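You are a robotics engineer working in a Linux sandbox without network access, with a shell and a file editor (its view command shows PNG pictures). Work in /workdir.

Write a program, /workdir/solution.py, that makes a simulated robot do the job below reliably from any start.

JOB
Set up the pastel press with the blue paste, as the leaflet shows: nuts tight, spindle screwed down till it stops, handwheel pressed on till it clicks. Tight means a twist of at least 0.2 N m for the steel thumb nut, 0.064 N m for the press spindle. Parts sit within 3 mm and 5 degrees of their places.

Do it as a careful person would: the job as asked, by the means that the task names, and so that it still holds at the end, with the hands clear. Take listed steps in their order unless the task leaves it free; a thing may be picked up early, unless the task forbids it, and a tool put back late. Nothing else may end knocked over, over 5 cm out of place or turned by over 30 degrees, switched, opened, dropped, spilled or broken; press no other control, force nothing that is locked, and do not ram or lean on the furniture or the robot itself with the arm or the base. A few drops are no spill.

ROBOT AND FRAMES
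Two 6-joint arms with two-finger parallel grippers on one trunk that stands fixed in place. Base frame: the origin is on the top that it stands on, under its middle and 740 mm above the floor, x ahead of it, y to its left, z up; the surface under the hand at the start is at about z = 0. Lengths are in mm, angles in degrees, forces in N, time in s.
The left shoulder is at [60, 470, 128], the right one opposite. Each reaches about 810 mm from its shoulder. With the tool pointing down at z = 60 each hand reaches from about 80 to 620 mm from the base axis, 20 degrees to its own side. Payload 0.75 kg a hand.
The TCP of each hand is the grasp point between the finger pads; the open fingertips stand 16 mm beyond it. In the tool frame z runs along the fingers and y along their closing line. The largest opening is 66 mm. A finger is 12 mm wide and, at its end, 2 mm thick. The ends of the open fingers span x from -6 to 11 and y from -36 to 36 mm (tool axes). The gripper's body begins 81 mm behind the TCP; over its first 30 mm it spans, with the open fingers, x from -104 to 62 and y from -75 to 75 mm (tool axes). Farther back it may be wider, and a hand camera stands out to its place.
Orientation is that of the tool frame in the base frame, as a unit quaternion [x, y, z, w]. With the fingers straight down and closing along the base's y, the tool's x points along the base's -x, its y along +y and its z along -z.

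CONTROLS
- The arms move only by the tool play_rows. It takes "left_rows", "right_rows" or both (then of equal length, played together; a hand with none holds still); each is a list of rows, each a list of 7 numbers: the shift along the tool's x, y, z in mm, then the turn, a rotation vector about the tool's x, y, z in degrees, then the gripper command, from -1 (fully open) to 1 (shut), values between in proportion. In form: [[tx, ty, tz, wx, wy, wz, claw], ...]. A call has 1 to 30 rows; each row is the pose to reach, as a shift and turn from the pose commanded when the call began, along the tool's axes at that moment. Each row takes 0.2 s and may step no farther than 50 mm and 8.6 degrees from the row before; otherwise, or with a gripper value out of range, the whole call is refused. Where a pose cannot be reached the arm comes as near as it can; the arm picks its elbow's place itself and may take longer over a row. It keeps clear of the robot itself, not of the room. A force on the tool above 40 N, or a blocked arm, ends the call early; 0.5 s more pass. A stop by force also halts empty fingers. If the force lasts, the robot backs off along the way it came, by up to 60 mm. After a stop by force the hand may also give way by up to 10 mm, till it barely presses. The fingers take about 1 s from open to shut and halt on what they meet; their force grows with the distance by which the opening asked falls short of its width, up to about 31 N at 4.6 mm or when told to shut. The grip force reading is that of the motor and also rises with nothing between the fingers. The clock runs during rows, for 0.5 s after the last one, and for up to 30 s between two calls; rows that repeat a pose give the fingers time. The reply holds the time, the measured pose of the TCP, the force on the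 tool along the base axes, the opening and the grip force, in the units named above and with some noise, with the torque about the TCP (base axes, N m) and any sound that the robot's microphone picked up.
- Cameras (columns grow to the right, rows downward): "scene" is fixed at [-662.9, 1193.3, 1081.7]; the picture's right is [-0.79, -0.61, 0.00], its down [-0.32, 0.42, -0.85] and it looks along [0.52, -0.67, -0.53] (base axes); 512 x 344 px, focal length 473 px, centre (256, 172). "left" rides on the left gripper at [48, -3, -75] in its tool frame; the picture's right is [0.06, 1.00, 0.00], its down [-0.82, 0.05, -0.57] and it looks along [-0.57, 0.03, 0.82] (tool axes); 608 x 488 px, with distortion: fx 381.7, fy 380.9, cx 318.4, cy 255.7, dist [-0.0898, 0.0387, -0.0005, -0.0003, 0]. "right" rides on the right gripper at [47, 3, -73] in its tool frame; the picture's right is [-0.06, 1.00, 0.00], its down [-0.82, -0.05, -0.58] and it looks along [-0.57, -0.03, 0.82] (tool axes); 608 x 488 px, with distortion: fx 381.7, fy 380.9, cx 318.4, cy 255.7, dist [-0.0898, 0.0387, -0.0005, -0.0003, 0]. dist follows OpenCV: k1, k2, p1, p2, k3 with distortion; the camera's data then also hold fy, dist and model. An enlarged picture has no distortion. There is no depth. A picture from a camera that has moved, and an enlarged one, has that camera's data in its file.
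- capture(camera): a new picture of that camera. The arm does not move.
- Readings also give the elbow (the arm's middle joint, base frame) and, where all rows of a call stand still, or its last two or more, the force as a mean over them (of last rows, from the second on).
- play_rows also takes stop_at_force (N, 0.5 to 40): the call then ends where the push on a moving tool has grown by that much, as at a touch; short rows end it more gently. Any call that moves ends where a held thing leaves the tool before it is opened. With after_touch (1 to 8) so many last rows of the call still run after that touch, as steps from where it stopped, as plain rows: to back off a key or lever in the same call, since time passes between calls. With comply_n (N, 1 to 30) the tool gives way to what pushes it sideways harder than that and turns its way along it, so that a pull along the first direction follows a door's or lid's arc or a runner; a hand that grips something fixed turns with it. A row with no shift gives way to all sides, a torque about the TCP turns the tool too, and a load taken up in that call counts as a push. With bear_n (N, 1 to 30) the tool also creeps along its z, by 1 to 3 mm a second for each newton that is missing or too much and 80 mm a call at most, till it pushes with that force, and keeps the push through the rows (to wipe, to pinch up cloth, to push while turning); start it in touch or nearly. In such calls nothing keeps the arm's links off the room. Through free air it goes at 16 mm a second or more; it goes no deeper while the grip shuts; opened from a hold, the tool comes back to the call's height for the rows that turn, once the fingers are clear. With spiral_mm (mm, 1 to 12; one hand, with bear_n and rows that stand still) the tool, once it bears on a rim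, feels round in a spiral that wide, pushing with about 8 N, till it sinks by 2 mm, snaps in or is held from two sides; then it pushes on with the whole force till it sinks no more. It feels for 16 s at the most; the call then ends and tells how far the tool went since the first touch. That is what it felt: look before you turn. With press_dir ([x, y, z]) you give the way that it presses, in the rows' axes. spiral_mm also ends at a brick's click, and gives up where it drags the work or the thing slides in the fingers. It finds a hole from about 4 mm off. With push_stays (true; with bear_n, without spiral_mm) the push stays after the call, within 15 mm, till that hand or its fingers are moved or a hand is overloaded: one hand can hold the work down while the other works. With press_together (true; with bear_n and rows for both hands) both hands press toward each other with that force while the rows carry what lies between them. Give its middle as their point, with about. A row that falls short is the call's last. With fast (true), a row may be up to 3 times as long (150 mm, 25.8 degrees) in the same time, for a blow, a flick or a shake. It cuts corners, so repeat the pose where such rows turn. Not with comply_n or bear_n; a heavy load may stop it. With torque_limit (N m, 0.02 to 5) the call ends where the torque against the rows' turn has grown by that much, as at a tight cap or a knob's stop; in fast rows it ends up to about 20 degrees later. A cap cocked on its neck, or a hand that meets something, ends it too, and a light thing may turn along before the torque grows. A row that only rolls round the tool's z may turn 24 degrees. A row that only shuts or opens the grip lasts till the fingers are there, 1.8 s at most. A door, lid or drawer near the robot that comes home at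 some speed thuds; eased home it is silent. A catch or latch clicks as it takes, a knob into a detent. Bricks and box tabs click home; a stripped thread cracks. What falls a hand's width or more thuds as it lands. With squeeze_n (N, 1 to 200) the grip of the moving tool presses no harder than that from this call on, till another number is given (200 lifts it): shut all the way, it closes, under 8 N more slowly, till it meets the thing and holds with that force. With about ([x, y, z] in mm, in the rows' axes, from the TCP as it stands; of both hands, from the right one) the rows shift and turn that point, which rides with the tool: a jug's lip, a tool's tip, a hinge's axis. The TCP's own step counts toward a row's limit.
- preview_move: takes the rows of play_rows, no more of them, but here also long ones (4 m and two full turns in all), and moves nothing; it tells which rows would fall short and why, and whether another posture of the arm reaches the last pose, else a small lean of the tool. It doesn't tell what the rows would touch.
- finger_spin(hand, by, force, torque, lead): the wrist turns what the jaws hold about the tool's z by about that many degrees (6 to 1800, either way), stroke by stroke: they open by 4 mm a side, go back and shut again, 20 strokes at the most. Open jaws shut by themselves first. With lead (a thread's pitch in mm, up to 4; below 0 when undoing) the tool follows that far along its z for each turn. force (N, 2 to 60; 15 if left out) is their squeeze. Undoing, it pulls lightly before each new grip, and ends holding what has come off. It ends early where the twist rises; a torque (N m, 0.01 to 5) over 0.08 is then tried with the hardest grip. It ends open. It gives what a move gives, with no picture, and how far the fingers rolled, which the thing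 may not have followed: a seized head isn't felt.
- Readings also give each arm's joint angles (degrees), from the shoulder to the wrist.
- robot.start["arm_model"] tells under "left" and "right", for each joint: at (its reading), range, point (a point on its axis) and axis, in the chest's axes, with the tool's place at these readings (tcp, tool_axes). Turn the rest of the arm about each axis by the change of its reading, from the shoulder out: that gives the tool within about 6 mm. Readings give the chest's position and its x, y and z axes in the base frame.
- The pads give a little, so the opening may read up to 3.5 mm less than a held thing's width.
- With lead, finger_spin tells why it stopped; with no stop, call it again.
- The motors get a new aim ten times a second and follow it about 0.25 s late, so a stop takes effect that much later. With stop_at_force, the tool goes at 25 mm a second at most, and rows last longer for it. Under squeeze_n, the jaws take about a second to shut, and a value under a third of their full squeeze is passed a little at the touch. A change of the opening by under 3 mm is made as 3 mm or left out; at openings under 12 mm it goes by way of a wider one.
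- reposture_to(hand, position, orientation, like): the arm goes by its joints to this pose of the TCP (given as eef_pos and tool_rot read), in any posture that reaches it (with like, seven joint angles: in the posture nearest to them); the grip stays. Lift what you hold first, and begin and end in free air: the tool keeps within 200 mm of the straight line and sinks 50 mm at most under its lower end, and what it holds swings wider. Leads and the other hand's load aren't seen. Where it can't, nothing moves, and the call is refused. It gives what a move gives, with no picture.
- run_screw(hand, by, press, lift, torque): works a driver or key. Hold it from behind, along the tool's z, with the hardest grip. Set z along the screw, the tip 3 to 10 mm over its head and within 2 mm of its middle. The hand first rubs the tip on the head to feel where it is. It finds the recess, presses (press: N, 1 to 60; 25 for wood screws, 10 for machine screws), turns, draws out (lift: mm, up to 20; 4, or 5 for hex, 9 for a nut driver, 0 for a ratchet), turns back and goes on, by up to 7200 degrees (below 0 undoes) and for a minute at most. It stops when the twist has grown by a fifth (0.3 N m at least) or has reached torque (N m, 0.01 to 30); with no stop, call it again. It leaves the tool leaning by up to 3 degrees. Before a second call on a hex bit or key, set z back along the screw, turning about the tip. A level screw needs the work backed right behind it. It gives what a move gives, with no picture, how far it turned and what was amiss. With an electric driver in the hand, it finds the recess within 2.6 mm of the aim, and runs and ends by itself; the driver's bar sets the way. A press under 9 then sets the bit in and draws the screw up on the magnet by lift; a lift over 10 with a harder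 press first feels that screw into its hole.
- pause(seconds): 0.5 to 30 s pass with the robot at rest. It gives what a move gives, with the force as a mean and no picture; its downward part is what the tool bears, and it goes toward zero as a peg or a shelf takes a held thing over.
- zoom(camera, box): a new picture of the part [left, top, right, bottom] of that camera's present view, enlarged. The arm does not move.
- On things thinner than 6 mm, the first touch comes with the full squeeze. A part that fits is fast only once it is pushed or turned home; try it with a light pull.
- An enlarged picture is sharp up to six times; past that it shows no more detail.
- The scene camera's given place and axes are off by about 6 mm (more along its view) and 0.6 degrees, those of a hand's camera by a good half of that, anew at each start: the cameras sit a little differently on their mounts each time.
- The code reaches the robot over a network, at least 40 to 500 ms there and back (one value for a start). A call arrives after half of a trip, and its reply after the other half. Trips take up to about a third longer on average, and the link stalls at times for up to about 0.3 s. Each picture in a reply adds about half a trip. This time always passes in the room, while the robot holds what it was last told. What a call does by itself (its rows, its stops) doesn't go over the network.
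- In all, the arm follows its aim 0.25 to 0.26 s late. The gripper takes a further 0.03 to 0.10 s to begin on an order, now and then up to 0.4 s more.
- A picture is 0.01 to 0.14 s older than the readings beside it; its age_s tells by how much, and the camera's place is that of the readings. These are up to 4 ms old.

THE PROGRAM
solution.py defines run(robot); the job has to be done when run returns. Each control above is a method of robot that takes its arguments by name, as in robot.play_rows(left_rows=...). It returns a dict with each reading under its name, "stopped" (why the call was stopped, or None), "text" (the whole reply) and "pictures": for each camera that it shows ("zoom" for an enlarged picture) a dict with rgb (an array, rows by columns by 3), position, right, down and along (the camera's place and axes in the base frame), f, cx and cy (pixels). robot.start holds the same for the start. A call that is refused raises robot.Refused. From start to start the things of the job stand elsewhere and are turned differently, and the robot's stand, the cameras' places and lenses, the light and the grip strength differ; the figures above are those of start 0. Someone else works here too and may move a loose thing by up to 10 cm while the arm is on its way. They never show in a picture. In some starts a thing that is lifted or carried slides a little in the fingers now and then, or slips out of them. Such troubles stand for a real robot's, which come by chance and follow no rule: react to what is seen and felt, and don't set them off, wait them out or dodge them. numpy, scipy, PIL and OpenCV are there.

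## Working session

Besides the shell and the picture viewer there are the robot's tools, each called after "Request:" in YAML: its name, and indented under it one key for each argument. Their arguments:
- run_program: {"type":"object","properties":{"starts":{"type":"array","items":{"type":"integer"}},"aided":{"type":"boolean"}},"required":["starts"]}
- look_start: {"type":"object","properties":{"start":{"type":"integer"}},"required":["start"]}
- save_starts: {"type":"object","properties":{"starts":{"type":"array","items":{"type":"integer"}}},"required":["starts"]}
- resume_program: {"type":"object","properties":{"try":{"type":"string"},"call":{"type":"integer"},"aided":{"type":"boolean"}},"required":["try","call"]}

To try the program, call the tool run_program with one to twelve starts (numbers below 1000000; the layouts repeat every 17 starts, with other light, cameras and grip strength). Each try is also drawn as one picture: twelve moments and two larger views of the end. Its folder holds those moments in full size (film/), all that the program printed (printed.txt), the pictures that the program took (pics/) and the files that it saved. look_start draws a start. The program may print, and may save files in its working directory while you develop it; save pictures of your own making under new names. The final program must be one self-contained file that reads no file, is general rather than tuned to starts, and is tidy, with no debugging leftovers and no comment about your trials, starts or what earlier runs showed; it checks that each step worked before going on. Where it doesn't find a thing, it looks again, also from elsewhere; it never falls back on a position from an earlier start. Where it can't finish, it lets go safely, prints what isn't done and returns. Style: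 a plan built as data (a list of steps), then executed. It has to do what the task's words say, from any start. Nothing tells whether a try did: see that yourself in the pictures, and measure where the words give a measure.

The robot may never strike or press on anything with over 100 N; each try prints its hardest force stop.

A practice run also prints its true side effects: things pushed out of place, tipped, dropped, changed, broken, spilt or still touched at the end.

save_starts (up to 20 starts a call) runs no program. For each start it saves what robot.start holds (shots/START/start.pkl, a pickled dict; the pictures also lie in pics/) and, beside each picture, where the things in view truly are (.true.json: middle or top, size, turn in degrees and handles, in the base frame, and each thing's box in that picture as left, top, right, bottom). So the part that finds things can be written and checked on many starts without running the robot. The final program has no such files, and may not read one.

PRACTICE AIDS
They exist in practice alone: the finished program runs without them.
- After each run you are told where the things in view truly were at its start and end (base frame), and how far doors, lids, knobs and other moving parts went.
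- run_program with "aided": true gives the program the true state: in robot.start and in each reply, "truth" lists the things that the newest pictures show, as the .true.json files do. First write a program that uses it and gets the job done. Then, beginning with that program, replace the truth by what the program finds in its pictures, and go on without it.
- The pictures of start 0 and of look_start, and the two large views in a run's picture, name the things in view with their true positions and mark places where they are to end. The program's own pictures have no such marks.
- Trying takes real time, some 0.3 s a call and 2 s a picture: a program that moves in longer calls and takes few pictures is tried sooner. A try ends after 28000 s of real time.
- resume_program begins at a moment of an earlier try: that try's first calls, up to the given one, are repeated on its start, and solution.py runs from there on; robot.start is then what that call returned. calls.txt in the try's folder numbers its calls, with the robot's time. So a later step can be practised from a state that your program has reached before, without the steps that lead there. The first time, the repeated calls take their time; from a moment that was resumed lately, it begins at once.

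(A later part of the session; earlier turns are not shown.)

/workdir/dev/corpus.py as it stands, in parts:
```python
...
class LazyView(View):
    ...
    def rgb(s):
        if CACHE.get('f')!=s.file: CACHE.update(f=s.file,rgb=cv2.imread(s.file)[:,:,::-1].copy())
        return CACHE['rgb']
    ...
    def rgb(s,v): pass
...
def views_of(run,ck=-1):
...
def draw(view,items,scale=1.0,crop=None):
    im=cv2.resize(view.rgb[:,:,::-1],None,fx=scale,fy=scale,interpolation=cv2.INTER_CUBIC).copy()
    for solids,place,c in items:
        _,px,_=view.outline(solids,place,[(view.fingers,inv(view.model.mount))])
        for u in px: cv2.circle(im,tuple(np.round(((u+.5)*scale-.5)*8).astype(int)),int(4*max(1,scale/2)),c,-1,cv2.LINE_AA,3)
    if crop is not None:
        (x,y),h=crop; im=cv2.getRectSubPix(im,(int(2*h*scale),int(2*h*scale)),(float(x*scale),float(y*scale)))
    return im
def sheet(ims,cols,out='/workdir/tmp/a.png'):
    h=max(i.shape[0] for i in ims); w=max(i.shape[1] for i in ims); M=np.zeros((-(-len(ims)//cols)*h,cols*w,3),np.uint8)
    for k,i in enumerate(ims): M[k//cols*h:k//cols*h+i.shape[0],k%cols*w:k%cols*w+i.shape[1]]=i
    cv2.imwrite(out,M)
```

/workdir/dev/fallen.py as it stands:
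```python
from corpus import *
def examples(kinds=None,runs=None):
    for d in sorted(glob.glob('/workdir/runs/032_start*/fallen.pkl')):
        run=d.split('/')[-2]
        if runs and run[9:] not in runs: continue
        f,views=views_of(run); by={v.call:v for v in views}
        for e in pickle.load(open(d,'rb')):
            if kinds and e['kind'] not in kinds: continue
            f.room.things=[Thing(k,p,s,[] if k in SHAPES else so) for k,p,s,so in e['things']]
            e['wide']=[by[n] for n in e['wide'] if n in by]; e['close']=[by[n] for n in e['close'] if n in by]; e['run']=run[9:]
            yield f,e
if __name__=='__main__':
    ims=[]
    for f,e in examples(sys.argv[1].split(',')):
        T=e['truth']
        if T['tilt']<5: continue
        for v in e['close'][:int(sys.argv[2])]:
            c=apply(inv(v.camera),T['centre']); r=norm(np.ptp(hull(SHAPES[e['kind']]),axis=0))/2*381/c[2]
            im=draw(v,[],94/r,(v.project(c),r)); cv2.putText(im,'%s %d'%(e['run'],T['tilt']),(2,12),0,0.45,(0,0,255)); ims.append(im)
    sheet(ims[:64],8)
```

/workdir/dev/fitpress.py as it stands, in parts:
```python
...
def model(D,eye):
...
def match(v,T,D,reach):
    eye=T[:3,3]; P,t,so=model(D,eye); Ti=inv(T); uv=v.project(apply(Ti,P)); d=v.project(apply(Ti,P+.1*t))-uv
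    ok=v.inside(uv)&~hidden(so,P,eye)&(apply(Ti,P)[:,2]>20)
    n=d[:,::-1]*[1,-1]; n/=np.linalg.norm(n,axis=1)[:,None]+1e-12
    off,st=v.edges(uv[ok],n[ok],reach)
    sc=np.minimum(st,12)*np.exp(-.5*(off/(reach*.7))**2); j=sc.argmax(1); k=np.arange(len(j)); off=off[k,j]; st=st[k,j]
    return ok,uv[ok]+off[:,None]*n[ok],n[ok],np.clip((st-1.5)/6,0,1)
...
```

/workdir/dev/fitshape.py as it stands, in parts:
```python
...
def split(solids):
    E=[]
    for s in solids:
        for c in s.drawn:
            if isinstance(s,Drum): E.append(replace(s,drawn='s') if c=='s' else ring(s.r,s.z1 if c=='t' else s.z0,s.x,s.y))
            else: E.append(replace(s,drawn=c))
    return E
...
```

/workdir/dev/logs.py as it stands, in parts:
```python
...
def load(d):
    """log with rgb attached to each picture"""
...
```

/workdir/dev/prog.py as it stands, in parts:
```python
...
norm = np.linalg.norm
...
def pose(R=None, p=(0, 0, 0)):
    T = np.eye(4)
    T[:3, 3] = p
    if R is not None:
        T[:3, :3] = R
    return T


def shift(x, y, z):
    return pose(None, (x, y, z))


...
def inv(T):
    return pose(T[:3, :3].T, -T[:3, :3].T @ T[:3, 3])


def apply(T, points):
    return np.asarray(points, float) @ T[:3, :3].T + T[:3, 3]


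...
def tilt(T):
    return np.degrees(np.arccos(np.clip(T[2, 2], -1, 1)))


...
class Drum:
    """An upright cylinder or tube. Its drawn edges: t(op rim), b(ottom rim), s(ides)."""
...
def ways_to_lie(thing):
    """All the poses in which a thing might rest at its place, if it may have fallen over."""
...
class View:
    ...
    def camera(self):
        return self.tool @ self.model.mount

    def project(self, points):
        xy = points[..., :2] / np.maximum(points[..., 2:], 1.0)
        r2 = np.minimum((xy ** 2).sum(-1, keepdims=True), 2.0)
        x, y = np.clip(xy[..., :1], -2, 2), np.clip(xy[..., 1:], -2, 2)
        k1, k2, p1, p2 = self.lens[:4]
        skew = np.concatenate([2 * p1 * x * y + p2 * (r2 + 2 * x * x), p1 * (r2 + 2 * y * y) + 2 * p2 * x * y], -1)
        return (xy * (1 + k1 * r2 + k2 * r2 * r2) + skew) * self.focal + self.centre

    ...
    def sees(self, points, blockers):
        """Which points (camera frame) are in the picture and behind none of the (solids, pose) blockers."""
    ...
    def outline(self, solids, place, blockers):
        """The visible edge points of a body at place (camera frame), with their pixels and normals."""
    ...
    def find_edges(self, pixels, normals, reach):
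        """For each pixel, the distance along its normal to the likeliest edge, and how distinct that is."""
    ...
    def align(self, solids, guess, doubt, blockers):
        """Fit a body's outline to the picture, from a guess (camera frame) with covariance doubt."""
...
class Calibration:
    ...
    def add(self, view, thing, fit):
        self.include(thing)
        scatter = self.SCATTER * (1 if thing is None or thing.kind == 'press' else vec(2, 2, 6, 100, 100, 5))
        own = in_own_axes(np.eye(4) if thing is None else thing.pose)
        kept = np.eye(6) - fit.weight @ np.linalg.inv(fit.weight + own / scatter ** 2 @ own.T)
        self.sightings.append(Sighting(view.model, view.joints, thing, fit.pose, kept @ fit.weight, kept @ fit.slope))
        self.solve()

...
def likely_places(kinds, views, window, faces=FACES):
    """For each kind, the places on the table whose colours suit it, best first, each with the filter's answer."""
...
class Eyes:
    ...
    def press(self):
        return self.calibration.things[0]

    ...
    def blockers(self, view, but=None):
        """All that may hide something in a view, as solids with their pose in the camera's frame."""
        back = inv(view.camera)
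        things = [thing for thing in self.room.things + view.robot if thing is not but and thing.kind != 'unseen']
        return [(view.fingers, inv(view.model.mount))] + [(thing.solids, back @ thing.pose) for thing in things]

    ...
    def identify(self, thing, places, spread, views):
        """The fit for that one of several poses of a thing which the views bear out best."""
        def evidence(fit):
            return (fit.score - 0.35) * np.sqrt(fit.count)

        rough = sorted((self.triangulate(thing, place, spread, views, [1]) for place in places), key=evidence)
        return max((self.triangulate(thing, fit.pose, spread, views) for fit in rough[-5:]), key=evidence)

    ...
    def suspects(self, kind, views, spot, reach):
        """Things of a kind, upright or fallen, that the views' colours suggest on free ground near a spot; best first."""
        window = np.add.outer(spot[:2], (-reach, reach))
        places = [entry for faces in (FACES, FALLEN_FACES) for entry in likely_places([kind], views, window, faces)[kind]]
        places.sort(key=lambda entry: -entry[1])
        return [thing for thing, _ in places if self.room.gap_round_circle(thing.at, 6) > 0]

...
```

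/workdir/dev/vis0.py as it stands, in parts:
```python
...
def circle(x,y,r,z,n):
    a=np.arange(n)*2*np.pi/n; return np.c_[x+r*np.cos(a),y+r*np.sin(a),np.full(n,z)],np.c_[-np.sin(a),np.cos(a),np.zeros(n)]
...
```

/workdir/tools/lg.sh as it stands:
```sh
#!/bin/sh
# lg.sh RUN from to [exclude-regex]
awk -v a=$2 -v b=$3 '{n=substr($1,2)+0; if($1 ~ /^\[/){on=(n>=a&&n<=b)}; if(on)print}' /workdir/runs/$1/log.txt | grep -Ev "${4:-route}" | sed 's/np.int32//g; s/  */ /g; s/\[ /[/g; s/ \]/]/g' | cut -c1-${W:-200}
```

```bash
cd /workdir && for s in 0 2 4 10 11 12 14 15 29; do echo "=== $s"; grep -E "examine|TROUBLE|DROPPED|FAILED|RELAY|Error|Impasse" runs/033_start$s/log.txt | grep -v "on purpose" | python3 -c "
import sys,re
n=0;last=None
for l in sys.stdin:
    l=re.sub(r' +',' ',l.strip()).replace('[ ','[').replace(' ]',']')
    m=re.match(r'(\[\d+\]) examine (\w+) \[.*?\] ([\d.]+) (\d+) ([\d.]+) (.*)',l)
    if m:
        if float(m[3])<0.45: n+=1; continue
        l='%s ex %s %s/%s tilt %s %s'%m.groups()
    if n: print('   (%d low)'%n); n=0
    if l.split(' ',1)[1]!=last: print(l[:110])
    last=l.split(' ',1)[1]
if n: print('   (%d low)'%n)
"; done
```

```text
=== 0
[165] TROUBLE the barrel has left the fingers
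[176] ex barrel 0.83/532 tilt 89.88 [304.69 242.97 26.4]
[176] RELAY 87.4 [267.99 180.03 8.21] tilt 89.88 -> 20.0
[187] TROUBLE the barrel has left the fingers
[198] ex barrel 0.8/479 tilt 89.84 [226.66 269.77 26.14]
[198] RELAY 84.46 [235. 180. 0.] tilt 89.84 -> 0.0
[262] DROPPED slug
[273] ex slug 0.88/438 tilt 0.15 [311.8 106.79 0.58]
[341] TROUBLE the yoke has swung in the fingers
[370] DROPPED nut
[382] TROUBLE the nut has left the fingers
[393] ex nut 0.92/197 tilt 0.17 [258.35 -247.14 -0.41]
[478] ex nut 0.79/260 tilt 179.64 [284.39 -348.26 14.57]
[478] RELAY 130.54 [373.95 -233.21 16.89] tilt 179.64 -> 80.0
[503] ex nut 0.77/277 tilt 90.02 [374.01 -231.87 13.33]
[503] RELAY 56.97 [420.01 -185.01 7.22] tilt 90.02 -> 50.0
[529] ex nut 0.81/224 tilt 0.69 [423.48 -186.76 -0.06]
[636] DROPPED spindle
[646] ex spindle 0.58/342 tilt 77.97 [148.34 -264.5 4.46]
=== 2
[130] TROUBLE the die was not gripped
[146] DROPPED die
[156] ex die 0.84/766 tilt 0.13 [461.41 66.38 -0.11]
[196] DROPPED barrel
[206] ex barrel 0.82/620 tilt 90.01 [171. -129.63 24.83]
[238] TROUBLE the slug is not where it was
[247] ex slug 0.79/445 tilt 0.06 [540.06 -169.41 -0.36]
[305] TROUBLE the yoke has left the fingers
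[316] ex yoke 0.9/908 tilt 0.92 [240.59 -371.81 -0.6]
[330] TROUBLE the yoke has left the fingers
[341] ex yoke 0.93/968 tilt 0.68 [264.49 -365.51 0.12]
[381] DROPPED nut
[480] ex nut 0.7/274 tilt 88.43 [509.86 -363.38 12.66]
[598] DROPPED spindle
[608] ex spindle 0.58/284 tilt 100.77 [262.02 -340.11 25.04]
[612] TROUBLE the spindle is not where it was
[621] ex spindle 0.63/294 tilt 80.04 [307.7 -436.07 6.73]
[625] TROUBLE the spindle is not where it was
[634] ex spindle 0.7/293 tilt 78.49 [305.37 -436.71 4.74]
[639] TROUBLE the spindle is not where it was
   (1 low)
[648] ex spindle 0.48/299 tilt 78.58 [302.44 -437.85 4.7]
   (1 low)
[652] ex spindle 0.56/322 tilt 79.02 [308.46 -435.72 5.39]
[652] ex spindle 0.57/322 tilt 79.1 [308.48 -435.82 5.71]
[652] ex spindle 0.45/350 tilt 101.4 [347.16 -389.82 24.92]
   (13 low)
[692] ex spindle 0.49/91 tilt 99.75 [518.66 133.11 25.03]
   (3 low)
[696] ex spindle 0.45/116 tilt 80.88 [565.57 22.84 6.53]
   (9 low)
[729] ex spindle 0.45/62 tilt 100.57 [542.13 13.26 25.21]
   (7 low)
[747] ex spindle 0.55/60 tilt 100.72 [566.91 28.03 23.67]
   (5 low)
[757] ex spindle 0.48/44 tilt 78.63 [-163.61 104.82 6.13]
   (3 low)
[771] ex spindle 0.49/91 tilt 99.75 [530.16 71.88 25.51]
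   (15 low)
[802] ex spindle 0.48/21 tilt 100.88 [-9.23 -24.18 25.81]
   (1 low)
[808] ex spindle 0.56/34 tilt 80.09 [516.95 340.99 7.63]
   (14 low)
[838] ex spindle 0.48/288 tilt 78.38 [309.45 -434.6 5.27]
[838] ex spindle 0.49/292 tilt 79.85 [310. -435.63 5.49]
   (4 low)
[862] ex spindle 0.55/271 tilt 103.76 [266.62 -338.78 27.84]
[862] ex spindle 0.5/273 tilt 101.25 [263.76 -339.9 28.19]
   (41 low)
[950] ex spindle 0.53/66 tilt 4.19 [-29.52 11.72 -3.11]
   (1 low)
[962] ex spindle 0.5/107 tilt 79.09 [533.29 166.35 6.22]
   (1 low)
[962] ex spindle 0.45/166 tilt 99.97 [600.36 30.27 24.64]
   (3 low)
[978] ex spindle 0.52/31 tilt 103.24 [526.64 226.62 28.11]
   (6 low)
[1001] FAILED Traceback (most recent call last):
raise Impasse(f'no {kind} is to be seen')
prog.Impasse: no spindle is to be seen
=== 4
[126] TROUBLE the die has left the fingers
[137] ex die 0.86/744 tilt 0.33 [237.83 337.35 -0.13]
[149] DROPPED die
[159] ex die 0.76/773 tilt 37.92 [278.01 268.03 5.6]
[199] DROPPED barrel
[209] ex barrel 0.82/478 tilt 89.69 [115.96 266.77 25.62]
[238] TROUBLE the slug is not where it was
[247] ex slug 0.8/453 tilt 0.15 [303.68 116.16 0.08]
[257] TROUBLE the slug has left the fingers
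[268] ex slug 0.82/434 tilt 0.11 [303.96 119.03 0.19]
[279] TROUBLE the slug has left the fingers
   (2 low)
[291] ex slug 0.86/472 tilt 0.13 [295.64 126.5 0.13]
[304] DROPPED slug
[314] ex slug 0.88/456 tilt 0.39 [296.47 127.31 0.03]
[352] TROUBLE the piston has left the fingers
[363] ex piston 0.79/411 tilt 0.83 [313.65 76.37 0.16]
[405] TROUBLE the yoke has left the fingers
[416] ex yoke 0.94/939 tilt 0.91 [97.96 -199.02 -0.26]
[458] DROPPED nut
[551] ex nut 0.82/271 tilt 178.55 [550.95 -204.05 15.31]
[551] RELAY 142.87 [463.91 -143.23 18.84] tilt 178.55 -> 80.0
[581] ex nut 0.76/288 tilt 88.25 [460.32 -142.6 13.74]
[704] DROPPED spindle
[714] ex spindle 0.52/327 tilt 101.36 [240.83 -217.4 25.2]
   (1 low)
[714] ex spindle 0.52/306 tilt 77.15 [144.95 -264.16 6.34]
[718] ex spindle 0.67/33 tilt 77.19 [99.14 -255.23 3.86]
[726] ex spindle 0.73/30 tilt 78.42 [47.17 -8.66 4.88]
   (1 low)
[730] ex spindle 0.66/319 tilt 78.37 [145.04 -261.99 4.59]
[835] TROUBLE the handwheel is not where it was
[844] ex handwheel 0.93/373 tilt 0.02 [184.54 -100.64 -0.01]
=== 10
[129] DROPPED die
[139] ex die 0.86/751 tilt 0.05 [362.21 298.33 0.17]
[185] DROPPED barrel
[197] ex barrel 0.88/599 tilt 89.84 [245.15 42.52 25.5]
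[197] RELAY 96.96 [164. 109.05 18.45] tilt 89.84 -> 50.0
[225] ex barrel 0.81/385 tilt 89.93 [161.49 107.57 25.69]
[241] TROUBLE the barrel has swung in the fingers
[270] DROPPED slug
[281] ex slug 0.89/419 tilt 0.04 [334.09 78.35 -0.01]
[327] DROPPED piston
[338] ex piston 0.84/387 tilt 0.15 [342.51 144.46 0.24]
[381] DROPPED yoke
[391] ex yoke 0.92/979 tilt 0.13 [402.19 -251.25 -0.44]
[432] DROPPED nut
[534] ex nut 0.92/198 tilt 0.49 [104.05 -227.05 -0.32]
[538] TROUBLE the nut is not where it was
[547] ex nut 0.94/198 tilt 0.31 [175.22 -227.95 -0.4]
[656] DROPPED spindle
[666] ex spindle 0.66/296 tilt 76.75 [356.53 -85.16 2.96]
[666] TROUBLE the spindle is out of reach
[674] FAILED Traceback (most recent call last):
raise Impasse(f'it was not possible to {step.title}')
prog.Impasse: it was not possible to screw the spindle down till it stops
=== 11
[162] DROPPED barrel
[173] ex barrel 0.85/475 tilt 90.02 [527.8 62.26 25.43]
[186] TROUBLE the barrel has swung in the fingers
[214] DROPPED slug
[224] ex slug 0.86/446 tilt 0.07 [309.77 261.13 -0.23]
[263] DROPPED piston
[273] ex piston 0.8/392 tilt 0.39 [296.88 190.9 -0.32]
[536] DROPPED spindle
[549] ex spindle 0.67/291 tilt 77.32 [124.02 117.66 3.11]
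[551] TROUBLE the spindle is not where it was
[560] ex spindle 0.81/291 tilt 74.87 [122.98 116.56 0.63]
[684] DROPPED handwheel
[694] ex handwheel 0.94/360 tilt 0.03 [462.3 -178.4 -0.]
[706] TROUBLE the handwheel has left the fingers
[717] ex handwheel 0.94/365 tilt 0.04 [460.97 -178.77 -0.02]
[727] TROUBLE the handwheel has left the fingers
[738] ex handwheel 0.92/368 tilt 0.09 [466.15 -160.53 -0.01]
=== 12
[205] DROPPED piston
[219] ex piston 0.83/405 tilt 0.2 [459.96 86.19 -0.72]
[258] DROPPED yoke
[268] ex yoke 0.96/876 tilt 179.8 [499.37 -139.58 22.48]
[268] RELAY 117.56 [320.03 220.09 73.79] tilt 179.8 -> 80.0
[302] ex yoke 0.88/930 tilt 0.43 [297.42 203.36 -0.5]
[347] DROPPED nut
   (3 low)
[461] ex nut 0.51/118 tilt 90.22 [255.45 -124.7 13.24]
   (10 low)
[507] ex nut 0.54/113 tilt 86.5 [766.97 -685.67 12.76]
   (2 low)
[512] ex nut 0.48/116 tilt 92.76 [748.07 -613.77 13.84]
   (4 low)
[534] ex nut 0.5/127 tilt 89.34 [-99.53 -53.96 13.09]
[534] ex nut 0.48/124 tilt 89.33 [-99.73 -55. 13.08]
   (3 low)
[545] ex nut 0.52/298 tilt 94.46 [-92.67 -143.59 11.43]
   (6 low)
[584] ex nut 0.47/95 tilt 178.5 [537.55 286.99 16.89]
   (16 low)
[662] ex nut 0.54/65 tilt 0.13 [548.08 200.26 -0.97]
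   (4 low)
[669] ex nut 0.46/79 tilt 91.86 [793.83 -665.15 13.53]
   (10 low)
[729] FAILED Traceback (most recent call last):
raise Impasse(f'no {kind} is to be seen')
prog.Impasse: no nut is to be seen
=== 14
[148] DROPPED barrel
[158] ex barrel 0.86/545 tilt 0.17 [331.68 342.21 0.63]
[196] TROUBLE the slug has left the fingers
[207] ex slug 0.83/446 tilt 0.14 [418.89 166.17 0.17]
[292] DROPPED yoke
[302] ex yoke 0.94/823 tilt 178.44 [495. -64. 15.11]
[302] TROUBLE the yoke is out of reach
[310] FAILED Traceback (most recent call last):
raise Impasse(f'it was not possible to {step.title}')
prog.Impasse: it was not possible to set the yoke on the posts
=== 15
[153] DROPPED barrel
[163] ex barrel 0.86/565 tilt 0.21 [518.31 -124.09 0.47]
[259] DROPPED yoke
[269] ex yoke 0.84/958 tilt 1.01 [261.55 -431.84 -0.03]
[313] DROPPED nut
   (6 low)
[481] ex nut 0.46/116 tilt 90.36 [609.89 616.35 13.6]
[481] ex nut 0.53/118 tilt 87.9 [582.27 608.86 13.]
[481] ex nut 0.46/326 tilt 90.02 [553.79 698.09 11.22]
   (3 low)
[494] ex nut 0.52/23 tilt 89.95 [433.21 -254.92 12.95]
[494] ex nut 0.64/22 tilt 89.89 [426.31 -243.2 13.58]
   (8 low)
[523] ex nut 0.45/217 tilt 92.29 [589.79 -597.99 14.65]
[523] ex nut 0.45/217 tilt 94.0 [589.97 -597.84 15.32]
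   (9 low)
[604] ex nut 0.56/105 tilt 94.71 [611.63 613.08 14.07]
[604] ex nut 0.63/99 tilt 94.92 [611.8 611.38 14.07]
   (5 low)
[616] ex nut 0.45/100 tilt 89.57 [578.23 -384.66 13.56]
[616] ex nut 0.77/43 tilt 89.6 [463.28 -289.57 13.06]
[620] ex nut 0.51/91 tilt 92.11 [623.18 -383.35 13.7]
[620] ex nut 0.55/76 tilt 92.83 [604.66 -371.71 13.74]
[620] ex nut 0.5/90 tilt 91.96 [624.38 -384.1 13.49]
[630] ex nut 0.73/96 tilt 93.92 [644.34 -553.37 14.08]
   (1 low)
[630] ex nut 0.72/96 tilt 93.8 [647.31 -554.68 13.74]
   (4 low)
[646] ex nut 0.51/121 tilt 93.63 [602.97 -494.98 13.8]
   (2 low)
[650] ex nut 0.73/112 tilt 84.53 [529.5 -580.26 12.41]
[652] TROUBLE the nut is not where it was
   (7 low)
[681] ex nut 0.51/110 tilt 90.0 [572.98 -551.71 12.96]
   (1 low)
[681] ex nut 0.53/148 tilt 93.59 [621.32 -459.11 13.76]
   (15 low)
[742] ex nut 0.47/38 tilt 0.74 [436.94 313.76 0.81]
[746] ex nut 0.56/41 tilt 0.7 [429.07 387.86 1.13]
[746] ex nut 0.48/71 tilt 1.05 [433.12 329.97 2.1]
[746] ex nut 0.84/24 tilt 178.7 [442.49 285.56 16.5]
   (5 low)
[794] ex nut 0.49/51 tilt 89.7 [596.78 -378.09 12.53]
   (9 low)
[820] ex nut 0.45/271 tilt 85.8 [461.66 -308.37 9.37]
   (1 low)
[824] ex nut 0.52/241 tilt 85.73 [430.56 -315.33 14.94]
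   (6 low)
[862] ex nut 0.49/90 tilt 89.9 [-175.23 19.79 14.06]
   (3 low)
[898] ex nut 0.54/39 tilt 0.54 [435.58 332.16 0.76]
[902] FAILED Traceback (most recent call last):
raise Impasse(f'no {kind} is to be seen')
prog.Impasse: no nut is to be seen
=== 29
[129] DROPPED die
[139] ex die 0.83/770 tilt 37.74 [336.63 329.89 5.5]
[154] TROUBLE the die has swung in the fingers
[204] DROPPED barrel
[214] ex barrel 0.86/581 tilt 90.0 [66.95 170.77 25.05]
[214] RELAY 68.79 [171.91 135.06 18.45] tilt 90.0 -> 50.0
[242] ex barrel 0.73/414 tilt 90.17 [173.87 123.34 24.72]
[282] DROPPED slug
[292] ex slug 0.84/422 tilt 0.13 [452.52 383.47 -0.43]
[332] DROPPED piston
[342] ex piston 0.71/399 tilt 0.92 [445.12 190.23 -0.83]
[386] DROPPED yoke
[396] ex yoke 0.94/1012 tilt 0.13 [494.71 -58.64 0.33]
[437] DROPPED nut
[449] TROUBLE the nut has left the fingers
[460] ex nut 0.83/200 tilt 0.29 [183.74 -290.64 0.38]
   (1 low)
[586] ex nut 0.8/24 tilt 89.68 [-70.05 43.38 13.28]
   (3 low)
[598] ex nut 0.52/144 tilt 6.06 [718.54 -540.54 0.88]
[602] ex nut 0.48/99 tilt 4.19 [698.66 -179.75 -0.54]
[602] ex nut 0.47/93 tilt 3.72 [707.65 -182.48 -1.38]
   (5 low)
[630] ex nut 0.54/114 tilt 88.56 [757.68 -506.53 13.]
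   (1 low)
[635] ex nut 0.62/96 tilt 91.87 [781.67 -579.75 13.73]
[635] ex nut 0.54/134 tilt 86.62 [687.33 -388.09 12.3]
[635] ex nut 0.49/96 tilt 89.14 [756.24 -602.79 13.1]
[646] ex nut 0.49/190 tilt 94.3 [551.59 249.7 11.13]
[646] ex nut 0.49/188 tilt 94.16 [551.45 209.56 12.99]
[646] ex nut 0.6/75 tilt 95.96 [558.58 249.53 11.94]
   (12 low)
[699] ex nut 0.49/127 tilt 90.57 [239.66 -95.16 13.2]
   (8 low)
[747] ex nut 0.75/117 tilt 9.7 [733.69 -632.53 0.6]
[749] TROUBLE the nut is not where it was
[758] ex nut 0.51/231 tilt 91.97 [716.29 -510.13 14.22]
   (7 low)
[768] ex nut 0.79/129 tilt 100.64 [679.71 -447.78 15.22]
[768] RELAY 110.81 [497.19 -220.31 12.22] tilt 100.64 -> 80.0
[770] TROUBLE the nut is not where it was
   (3 low)
[783] ex nut 0.57/35 tilt 90.31 [749.38 -636.9 13.36]
   (9 low)
[811] ex nut 0.69/172 tilt 90.55 [772.17 41.56 13.02]
[811] TROUBLE the nut is out of reach
[818] FAILED Traceback (most recent call last):
raise Impasse(f'it was not possible to {step.title}')
prog.Impasse: it was not possible to tighten the left thumb nut
```

```bash
cd /workdir && W=170 sh tools/lg.sh 033_start2 598 640 | head -40; cat > tmp/t22.py <<'P'
import sys; sys.path.insert(0,'/workdir/dev')
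from fallen import *
ims=[]
for f,e in examples(['spindle'],['1','4','5','16']):
    T=e['truth']; views=e['close'][:2]
    th=min(f.eyes.suspects('spindle',views,np.array(T['centre']),110),key=lambda t:norm(t.at[:2]-T['centre'][:2]))
    fit=f.eyes.identify(th,ways_to_lie(th),vec(5,5,.3,2,2,7),views); print(fit.score,fit.count,tilt(fit.pose))
    for v in views:
        pl=inv(v.camera)@fit.pose; ft=v.align(th.solids,pl,np.diag(vec(1,1,1,.2,.2,.2)**2),[]); pl=ft.pose
        c=apply(pl,(0,0,37)); r=42*381/c[2]; sc=190/r
        im=cv2.resize(v.rgb[:,:,::-1],None,fx=sc,fy=sc,interpolation=cv2.INTER_CUBIC).copy()
        _,px,nr=v.outline(th.solids,pl,[]); o,s=v.find_edges(px,nr,2)
        for u,g in zip(px,(abs(o)<1)&(s>.2)): cv2.circle(im,tuple(np.round(((u+.5)*sc-.5)).astype(int)),1,(0,255,0) if g else (0,0,255),-1)
        x,y=v.project(c); ims.append(cv2.getRectSubPix(im,(380,380),(x*sc,y*sc)))
sheet(ims,4)
P
rm -f tmp/a.png; python3 tmp/t22.py
```

```text
[598] DROPPED spindle
[599] CHECKPOINT dropped spindle 1308.1
[599] TROUBLE dropped on purpose
[600] ACTION deliver spindle 1309.9
[608] examine spindle [285.53 -389.4 0.] 0.58 284 100.77 [262.02 -340.11 25.04]
[608] GRIP spindle right cost 40.45 lean 58.0 [262.02 -340.11 25.04]
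[610] sight spindle 0.55 138 [0.74 1.07 0.05 0.02 0.01 -1.44]
[612] sight spindle 0.5 195 [0.47 0.33 -0. 0.01 0.01 -0.72]
[612] TROUBLE the spindle is not where it was
[613] ACTION deliver spindle 1344.5
[621] examine spindle [285.21 -389.09 0.] 0.63 294 80.04 [307.7 -436.07 6.73]
[621] GRIP spindle right cost 59.27 lean 58.0 [307.7 -436.07 6.73]
[623] sight spindle 0.52 137 [-2.13 -0.6 -0.47 0.01 0.01 -0.91]
[625] sight spindle 0.49 181 [-0.39 -0.01 -0.66 0.04 0.03 -0.05]
[625] TROUBLE the spindle is not where it was
[626] ACTION deliver spindle 1379.7
[634] examine spindle [285.87 -391.81 0.] 0.7 293 78.49 [305.37 -436.71 4.74]
[634] GRIP spindle right cost 63.07 lean 58.0 [305.37 -436.71 4.74]
[637] sight spindle 0.56 165 [-0.24 -0.07 0.33 0.01 0. -0.16]
[639] sight spindle 0.39 274 [0.34 -0.18 0.22 0.04 0.01 0.25]
[639] TROUBLE the spindle is not where it was
[640] ACTION deliver spindle 1414.8
0.4144736842105263 304 75.56209006640756
0.6677740863787376 301 77.7794980784979
0.7008086253369272 371 77.28518538260377
0.7186440677966102 295 99.9749672703097
```

View /workdir/tmp/a.png

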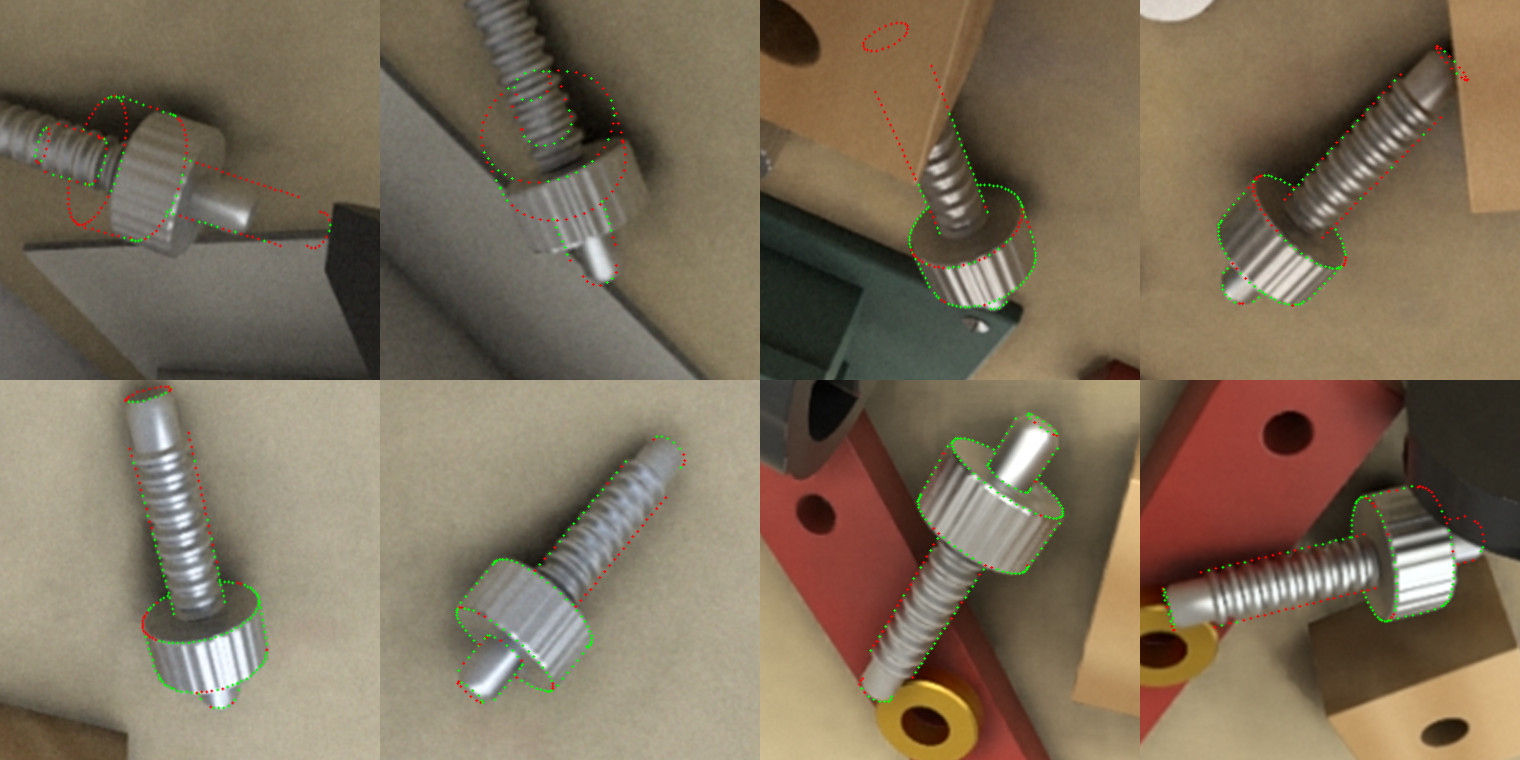

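```bash
cd /workdir && cat > tmp/t23.py <<'P'
import sys; sys.path.insert(0,'/workdir/dev')
from fallen import *
S=SHAPES['spindle']
def var(r,d,tip=Drum(4.5,0,8,'bs'),top=None): return [S[0],tip,Drum(r,8,47,d),*S[3:5],top or S[5]]
V={'now':S,'r5.6':var(5.6,'s'),'r5.3':var(5.3,'s'),'r5':var(5,'s'),'none':var(5.6,''),'none4.7':var(5.6,'',Drum(4.7,0.4,8,'bs')),'none4.9':var(5.6,'',Drum(4.9,0.6,8,'bs')),'top':var(5.6,'',Drum(4.7,0.4,8,'bs'),Drum(4.4,71.5,72.5,'t'))}
res={k:[] for k in V}
if not os.path.exists('tmp/spfits.pkl'): F={}
else: F=pickle.load(open('tmp/spfits.pkl','rb'))
for f,e in examples(['spindle']):
    T=e['truth']; views=e['close'][:2]
    if e['run'] not in F:
        for th in f.eyes.suspects('spindle',views,np.array(T['centre']),60)[:3]:
            fit=f.eyes.identify(th,ways_to_lie(th),vec(5,5,.3,2,2,7),views)
            if fit.score>.58: break
        F[e['run']]=fit.pose; print(e['run'],fit.score)
    for v in e['close']:
        for k,so in V.items():
            ft=v.align(so,inv(v.camera)@F[e['run']],np.diag(vec(1,1,1,.5,.5,.5)**2),f.eyes.blockers(v)); res[k].append((ft.score,ft.count))
pickle.dump(F,open('tmp/spfits.pkl','wb'))
for k,r in res.items(): r=np.array(r); print(k,np.percentile(r[:,0],[0,10,25,50,90]),r[:,1].mean())
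res={k:[] for k in V}
for run in ('031_start6','031_start9','031_start13','031_start16'):
    f,views=views_of(run)
    for v in views:
        for th in v.things:
            if th.kind=='spindle' and th.tilt<3 and norm(v.camera[:3,3]-th.at)<260:
                bl=[(v.fingers,inv(v.model.mount))]+[(o.solids,inv(v.camera)@o.pose) for o in v.things if o is not th]
                for k,so in V.items():
                    ft=v.align(so,inv(v.camera)@th.pose,np.diag(vec(1.5,1.5,1.5,1,1,.5)**2),bl)
                    if ft.count>60: res[k].append((ft.score,ft.count))
for k,r in res.items(): r=np.array(r); print(k,np.percentile(r[:,0],[0,10,25,50,90]),r[:,1].mean(),len(r))
P
python3 tmp/t23.py
```

```text
0 0.7134670487106017
1 0.6505376344086021
10 0.7337461300309598
12 0.7462235649546828
13 0.7492877492877493
14 0.7101063829787234
16 0.6744186046511628
4 0.7008086253369272
5 0.7186440677966102
9 0.7335243553008596
now [0.47 0.58 0.6  0.68 0.83] 164.8
r5.6 [0.48 0.61 0.64 0.72 0.83] 172.2
r5.3 [0.53 0.62 0.64 0.7  0.78] 172.43333333333334
r5 [0.53 0.58 0.61 0.68 0.76] 173.1
none [0.52 0.66 0.72 0.77 0.83] 131.73333333333332
none4.7 [0.53 0.65 0.68 0.77 0.86] 132.16666666666666
none4.9 [0.53 0.62 0.66 0.75 0.82] 132.43333333333334
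top [0.53 0.63 0.67 0.75 0.83] 134.73333333333332
now [0.54 0.78 0.83 0.88 0.91] 138.0 40
r5.6 [0.55 0.75 0.8  0.85 0.91] 138.775 40
r5.3 [0.57 0.74 0.78 0.84 0.91] 139.3 40
r5 [0.59 0.74 0.78 0.84 0.9 ] 139.4 40
none [0.59 0.78 0.83 0.87 0.91] 132.025 40
none4.7 [0.59 0.78 0.83 0.87 0.92] 132.425 40
none4.9 [0.59 0.78 0.83 0.86 0.91] 133.075 40
top [0.57 0.75 0.76 0.8  0.84] 135.975 40
```

```bash
cd /workdir && rm -f tmp/a.png; ls runs/033_start10/pics | sort -n | tail -4; cat > tmp/t24.py <<'P'
import sys; sys.path.insert(0,'/workdir/dev')
from corpus import *
ims=[]
for run,calls in (('033_start10',(660,666)),('033_start5',(131,140)),('033_start14',(299,302))):
    f,views=views_of(run)
    for v in views:
        if calls[0]<=v.call<=calls[1]:
            im=draw(v,[],0.62); cv2.putText(im,'%s %d'%(run,v.call),(2,14),0,0.5,(0,0,255)); ims.append(im)
sheet(ims,4)
P
python3 tmp/t24.py
```

```text
718_right.json
718_right.png
720_right.json
720_right.png
```

View /workdir/tmp/a.png

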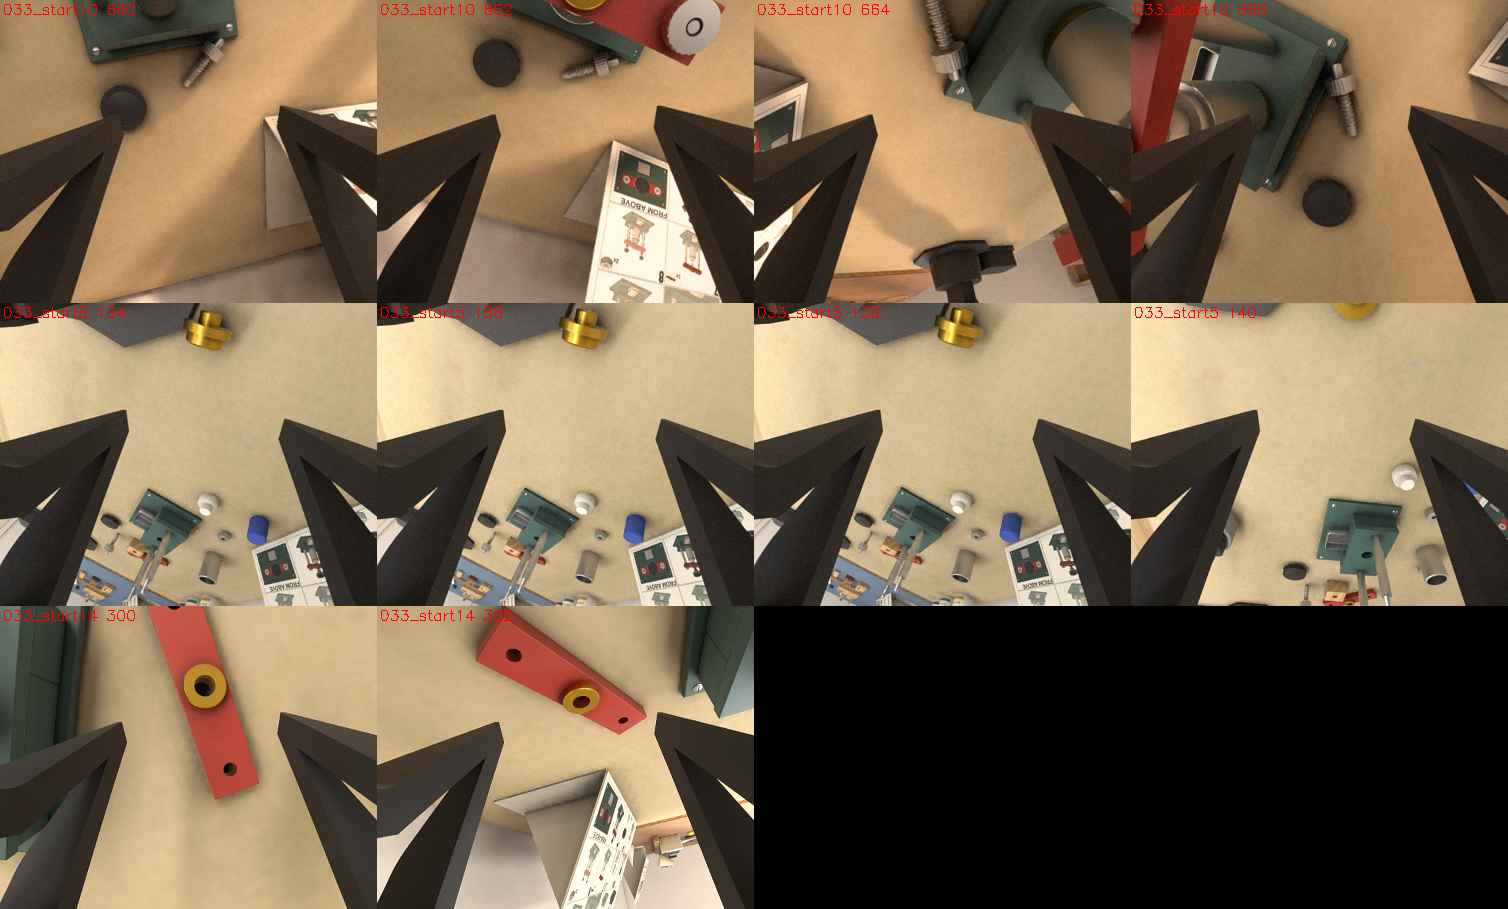

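```bash
cd /workdir && rm -f tmp/a.png; cat > tmp/t25.py <<'P'
import sys; sys.path.insert(0,'/workdir/dev')
from corpus import *
ims=[]
for run in ('033_start2','031_start7','031_start6'):
    f,views=views_of(run,0)
    tubs=[f.eyes.press.pose@shift(x,y,0) for x,y in ((340,-380),(328,-495),(340,-610))]
    n=0
    for v in views:
        if v.call>66: break
        s=v.sees(apply(inv(v.camera),[t[:3,3]+(0,0,60) for t in tubs]),[(v.fingers,inv(v.model.mount))])
        d=min(norm(v.camera[:3,3]-t[:3,3]) for t in tubs)
        if s.any(): print(run,v.call,s.astype(int),round(d))
        if s.any() and d<620 and n<4:
            n+=1; im=draw(v,[([Drum(41,0,79)],inv(v.camera)@t,(0,255,0)) for t in tubs[:0]],0.62); cv2.putText(im,'%s %d'%(run,v.call),(2,14),0,0.5,(0,0,255)); ims.append(im)
    ims+=[ims[0]*0]*(4-n)
sheet(ims,4)
f,views=views_of('033_start5'); vs=[v for v in views if 134<=v.call<=138]
print([(t.at,a) for t,a in likely_places(['die'],vs,np.add.outer(f.eyes.last_seen['die'][:2],(-240,240)))['die']],f.eyes.last_seen)
P
python3 tmp/t25.py
```

```text
033_start2 27 [1 1 1] 780
033_start2 29 [1 1 1] 806
033_start2 31 [0 1 1] 781
033_start2 33 [0 1 1] 781
033_start2 50 [1 1 0] 555
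033_start2 52 [0 0 1] 530
031_start7 23 [0 0 1] 792
031_start7 25 [1 1 1] 819
031_start7 29 [0 1 1] 798
031_start7 50 [1 0 0] 530
031_start7 52 [1 1 1] 487
031_start6 25 [1 0 0] 719
031_start6 27 [1 0 0] 730
031_start6 31 [1 1 1] 810
031_start6 33 [1 1 1] 799
031_start6 48 [1 0 0] 583
031_start6 50 [0 1 1] 537
[(array([185.78, 448.01,   0.  ]), np.float32(0.6003985))] {'die': array([200.78, 370.51,   0.  ])}
```

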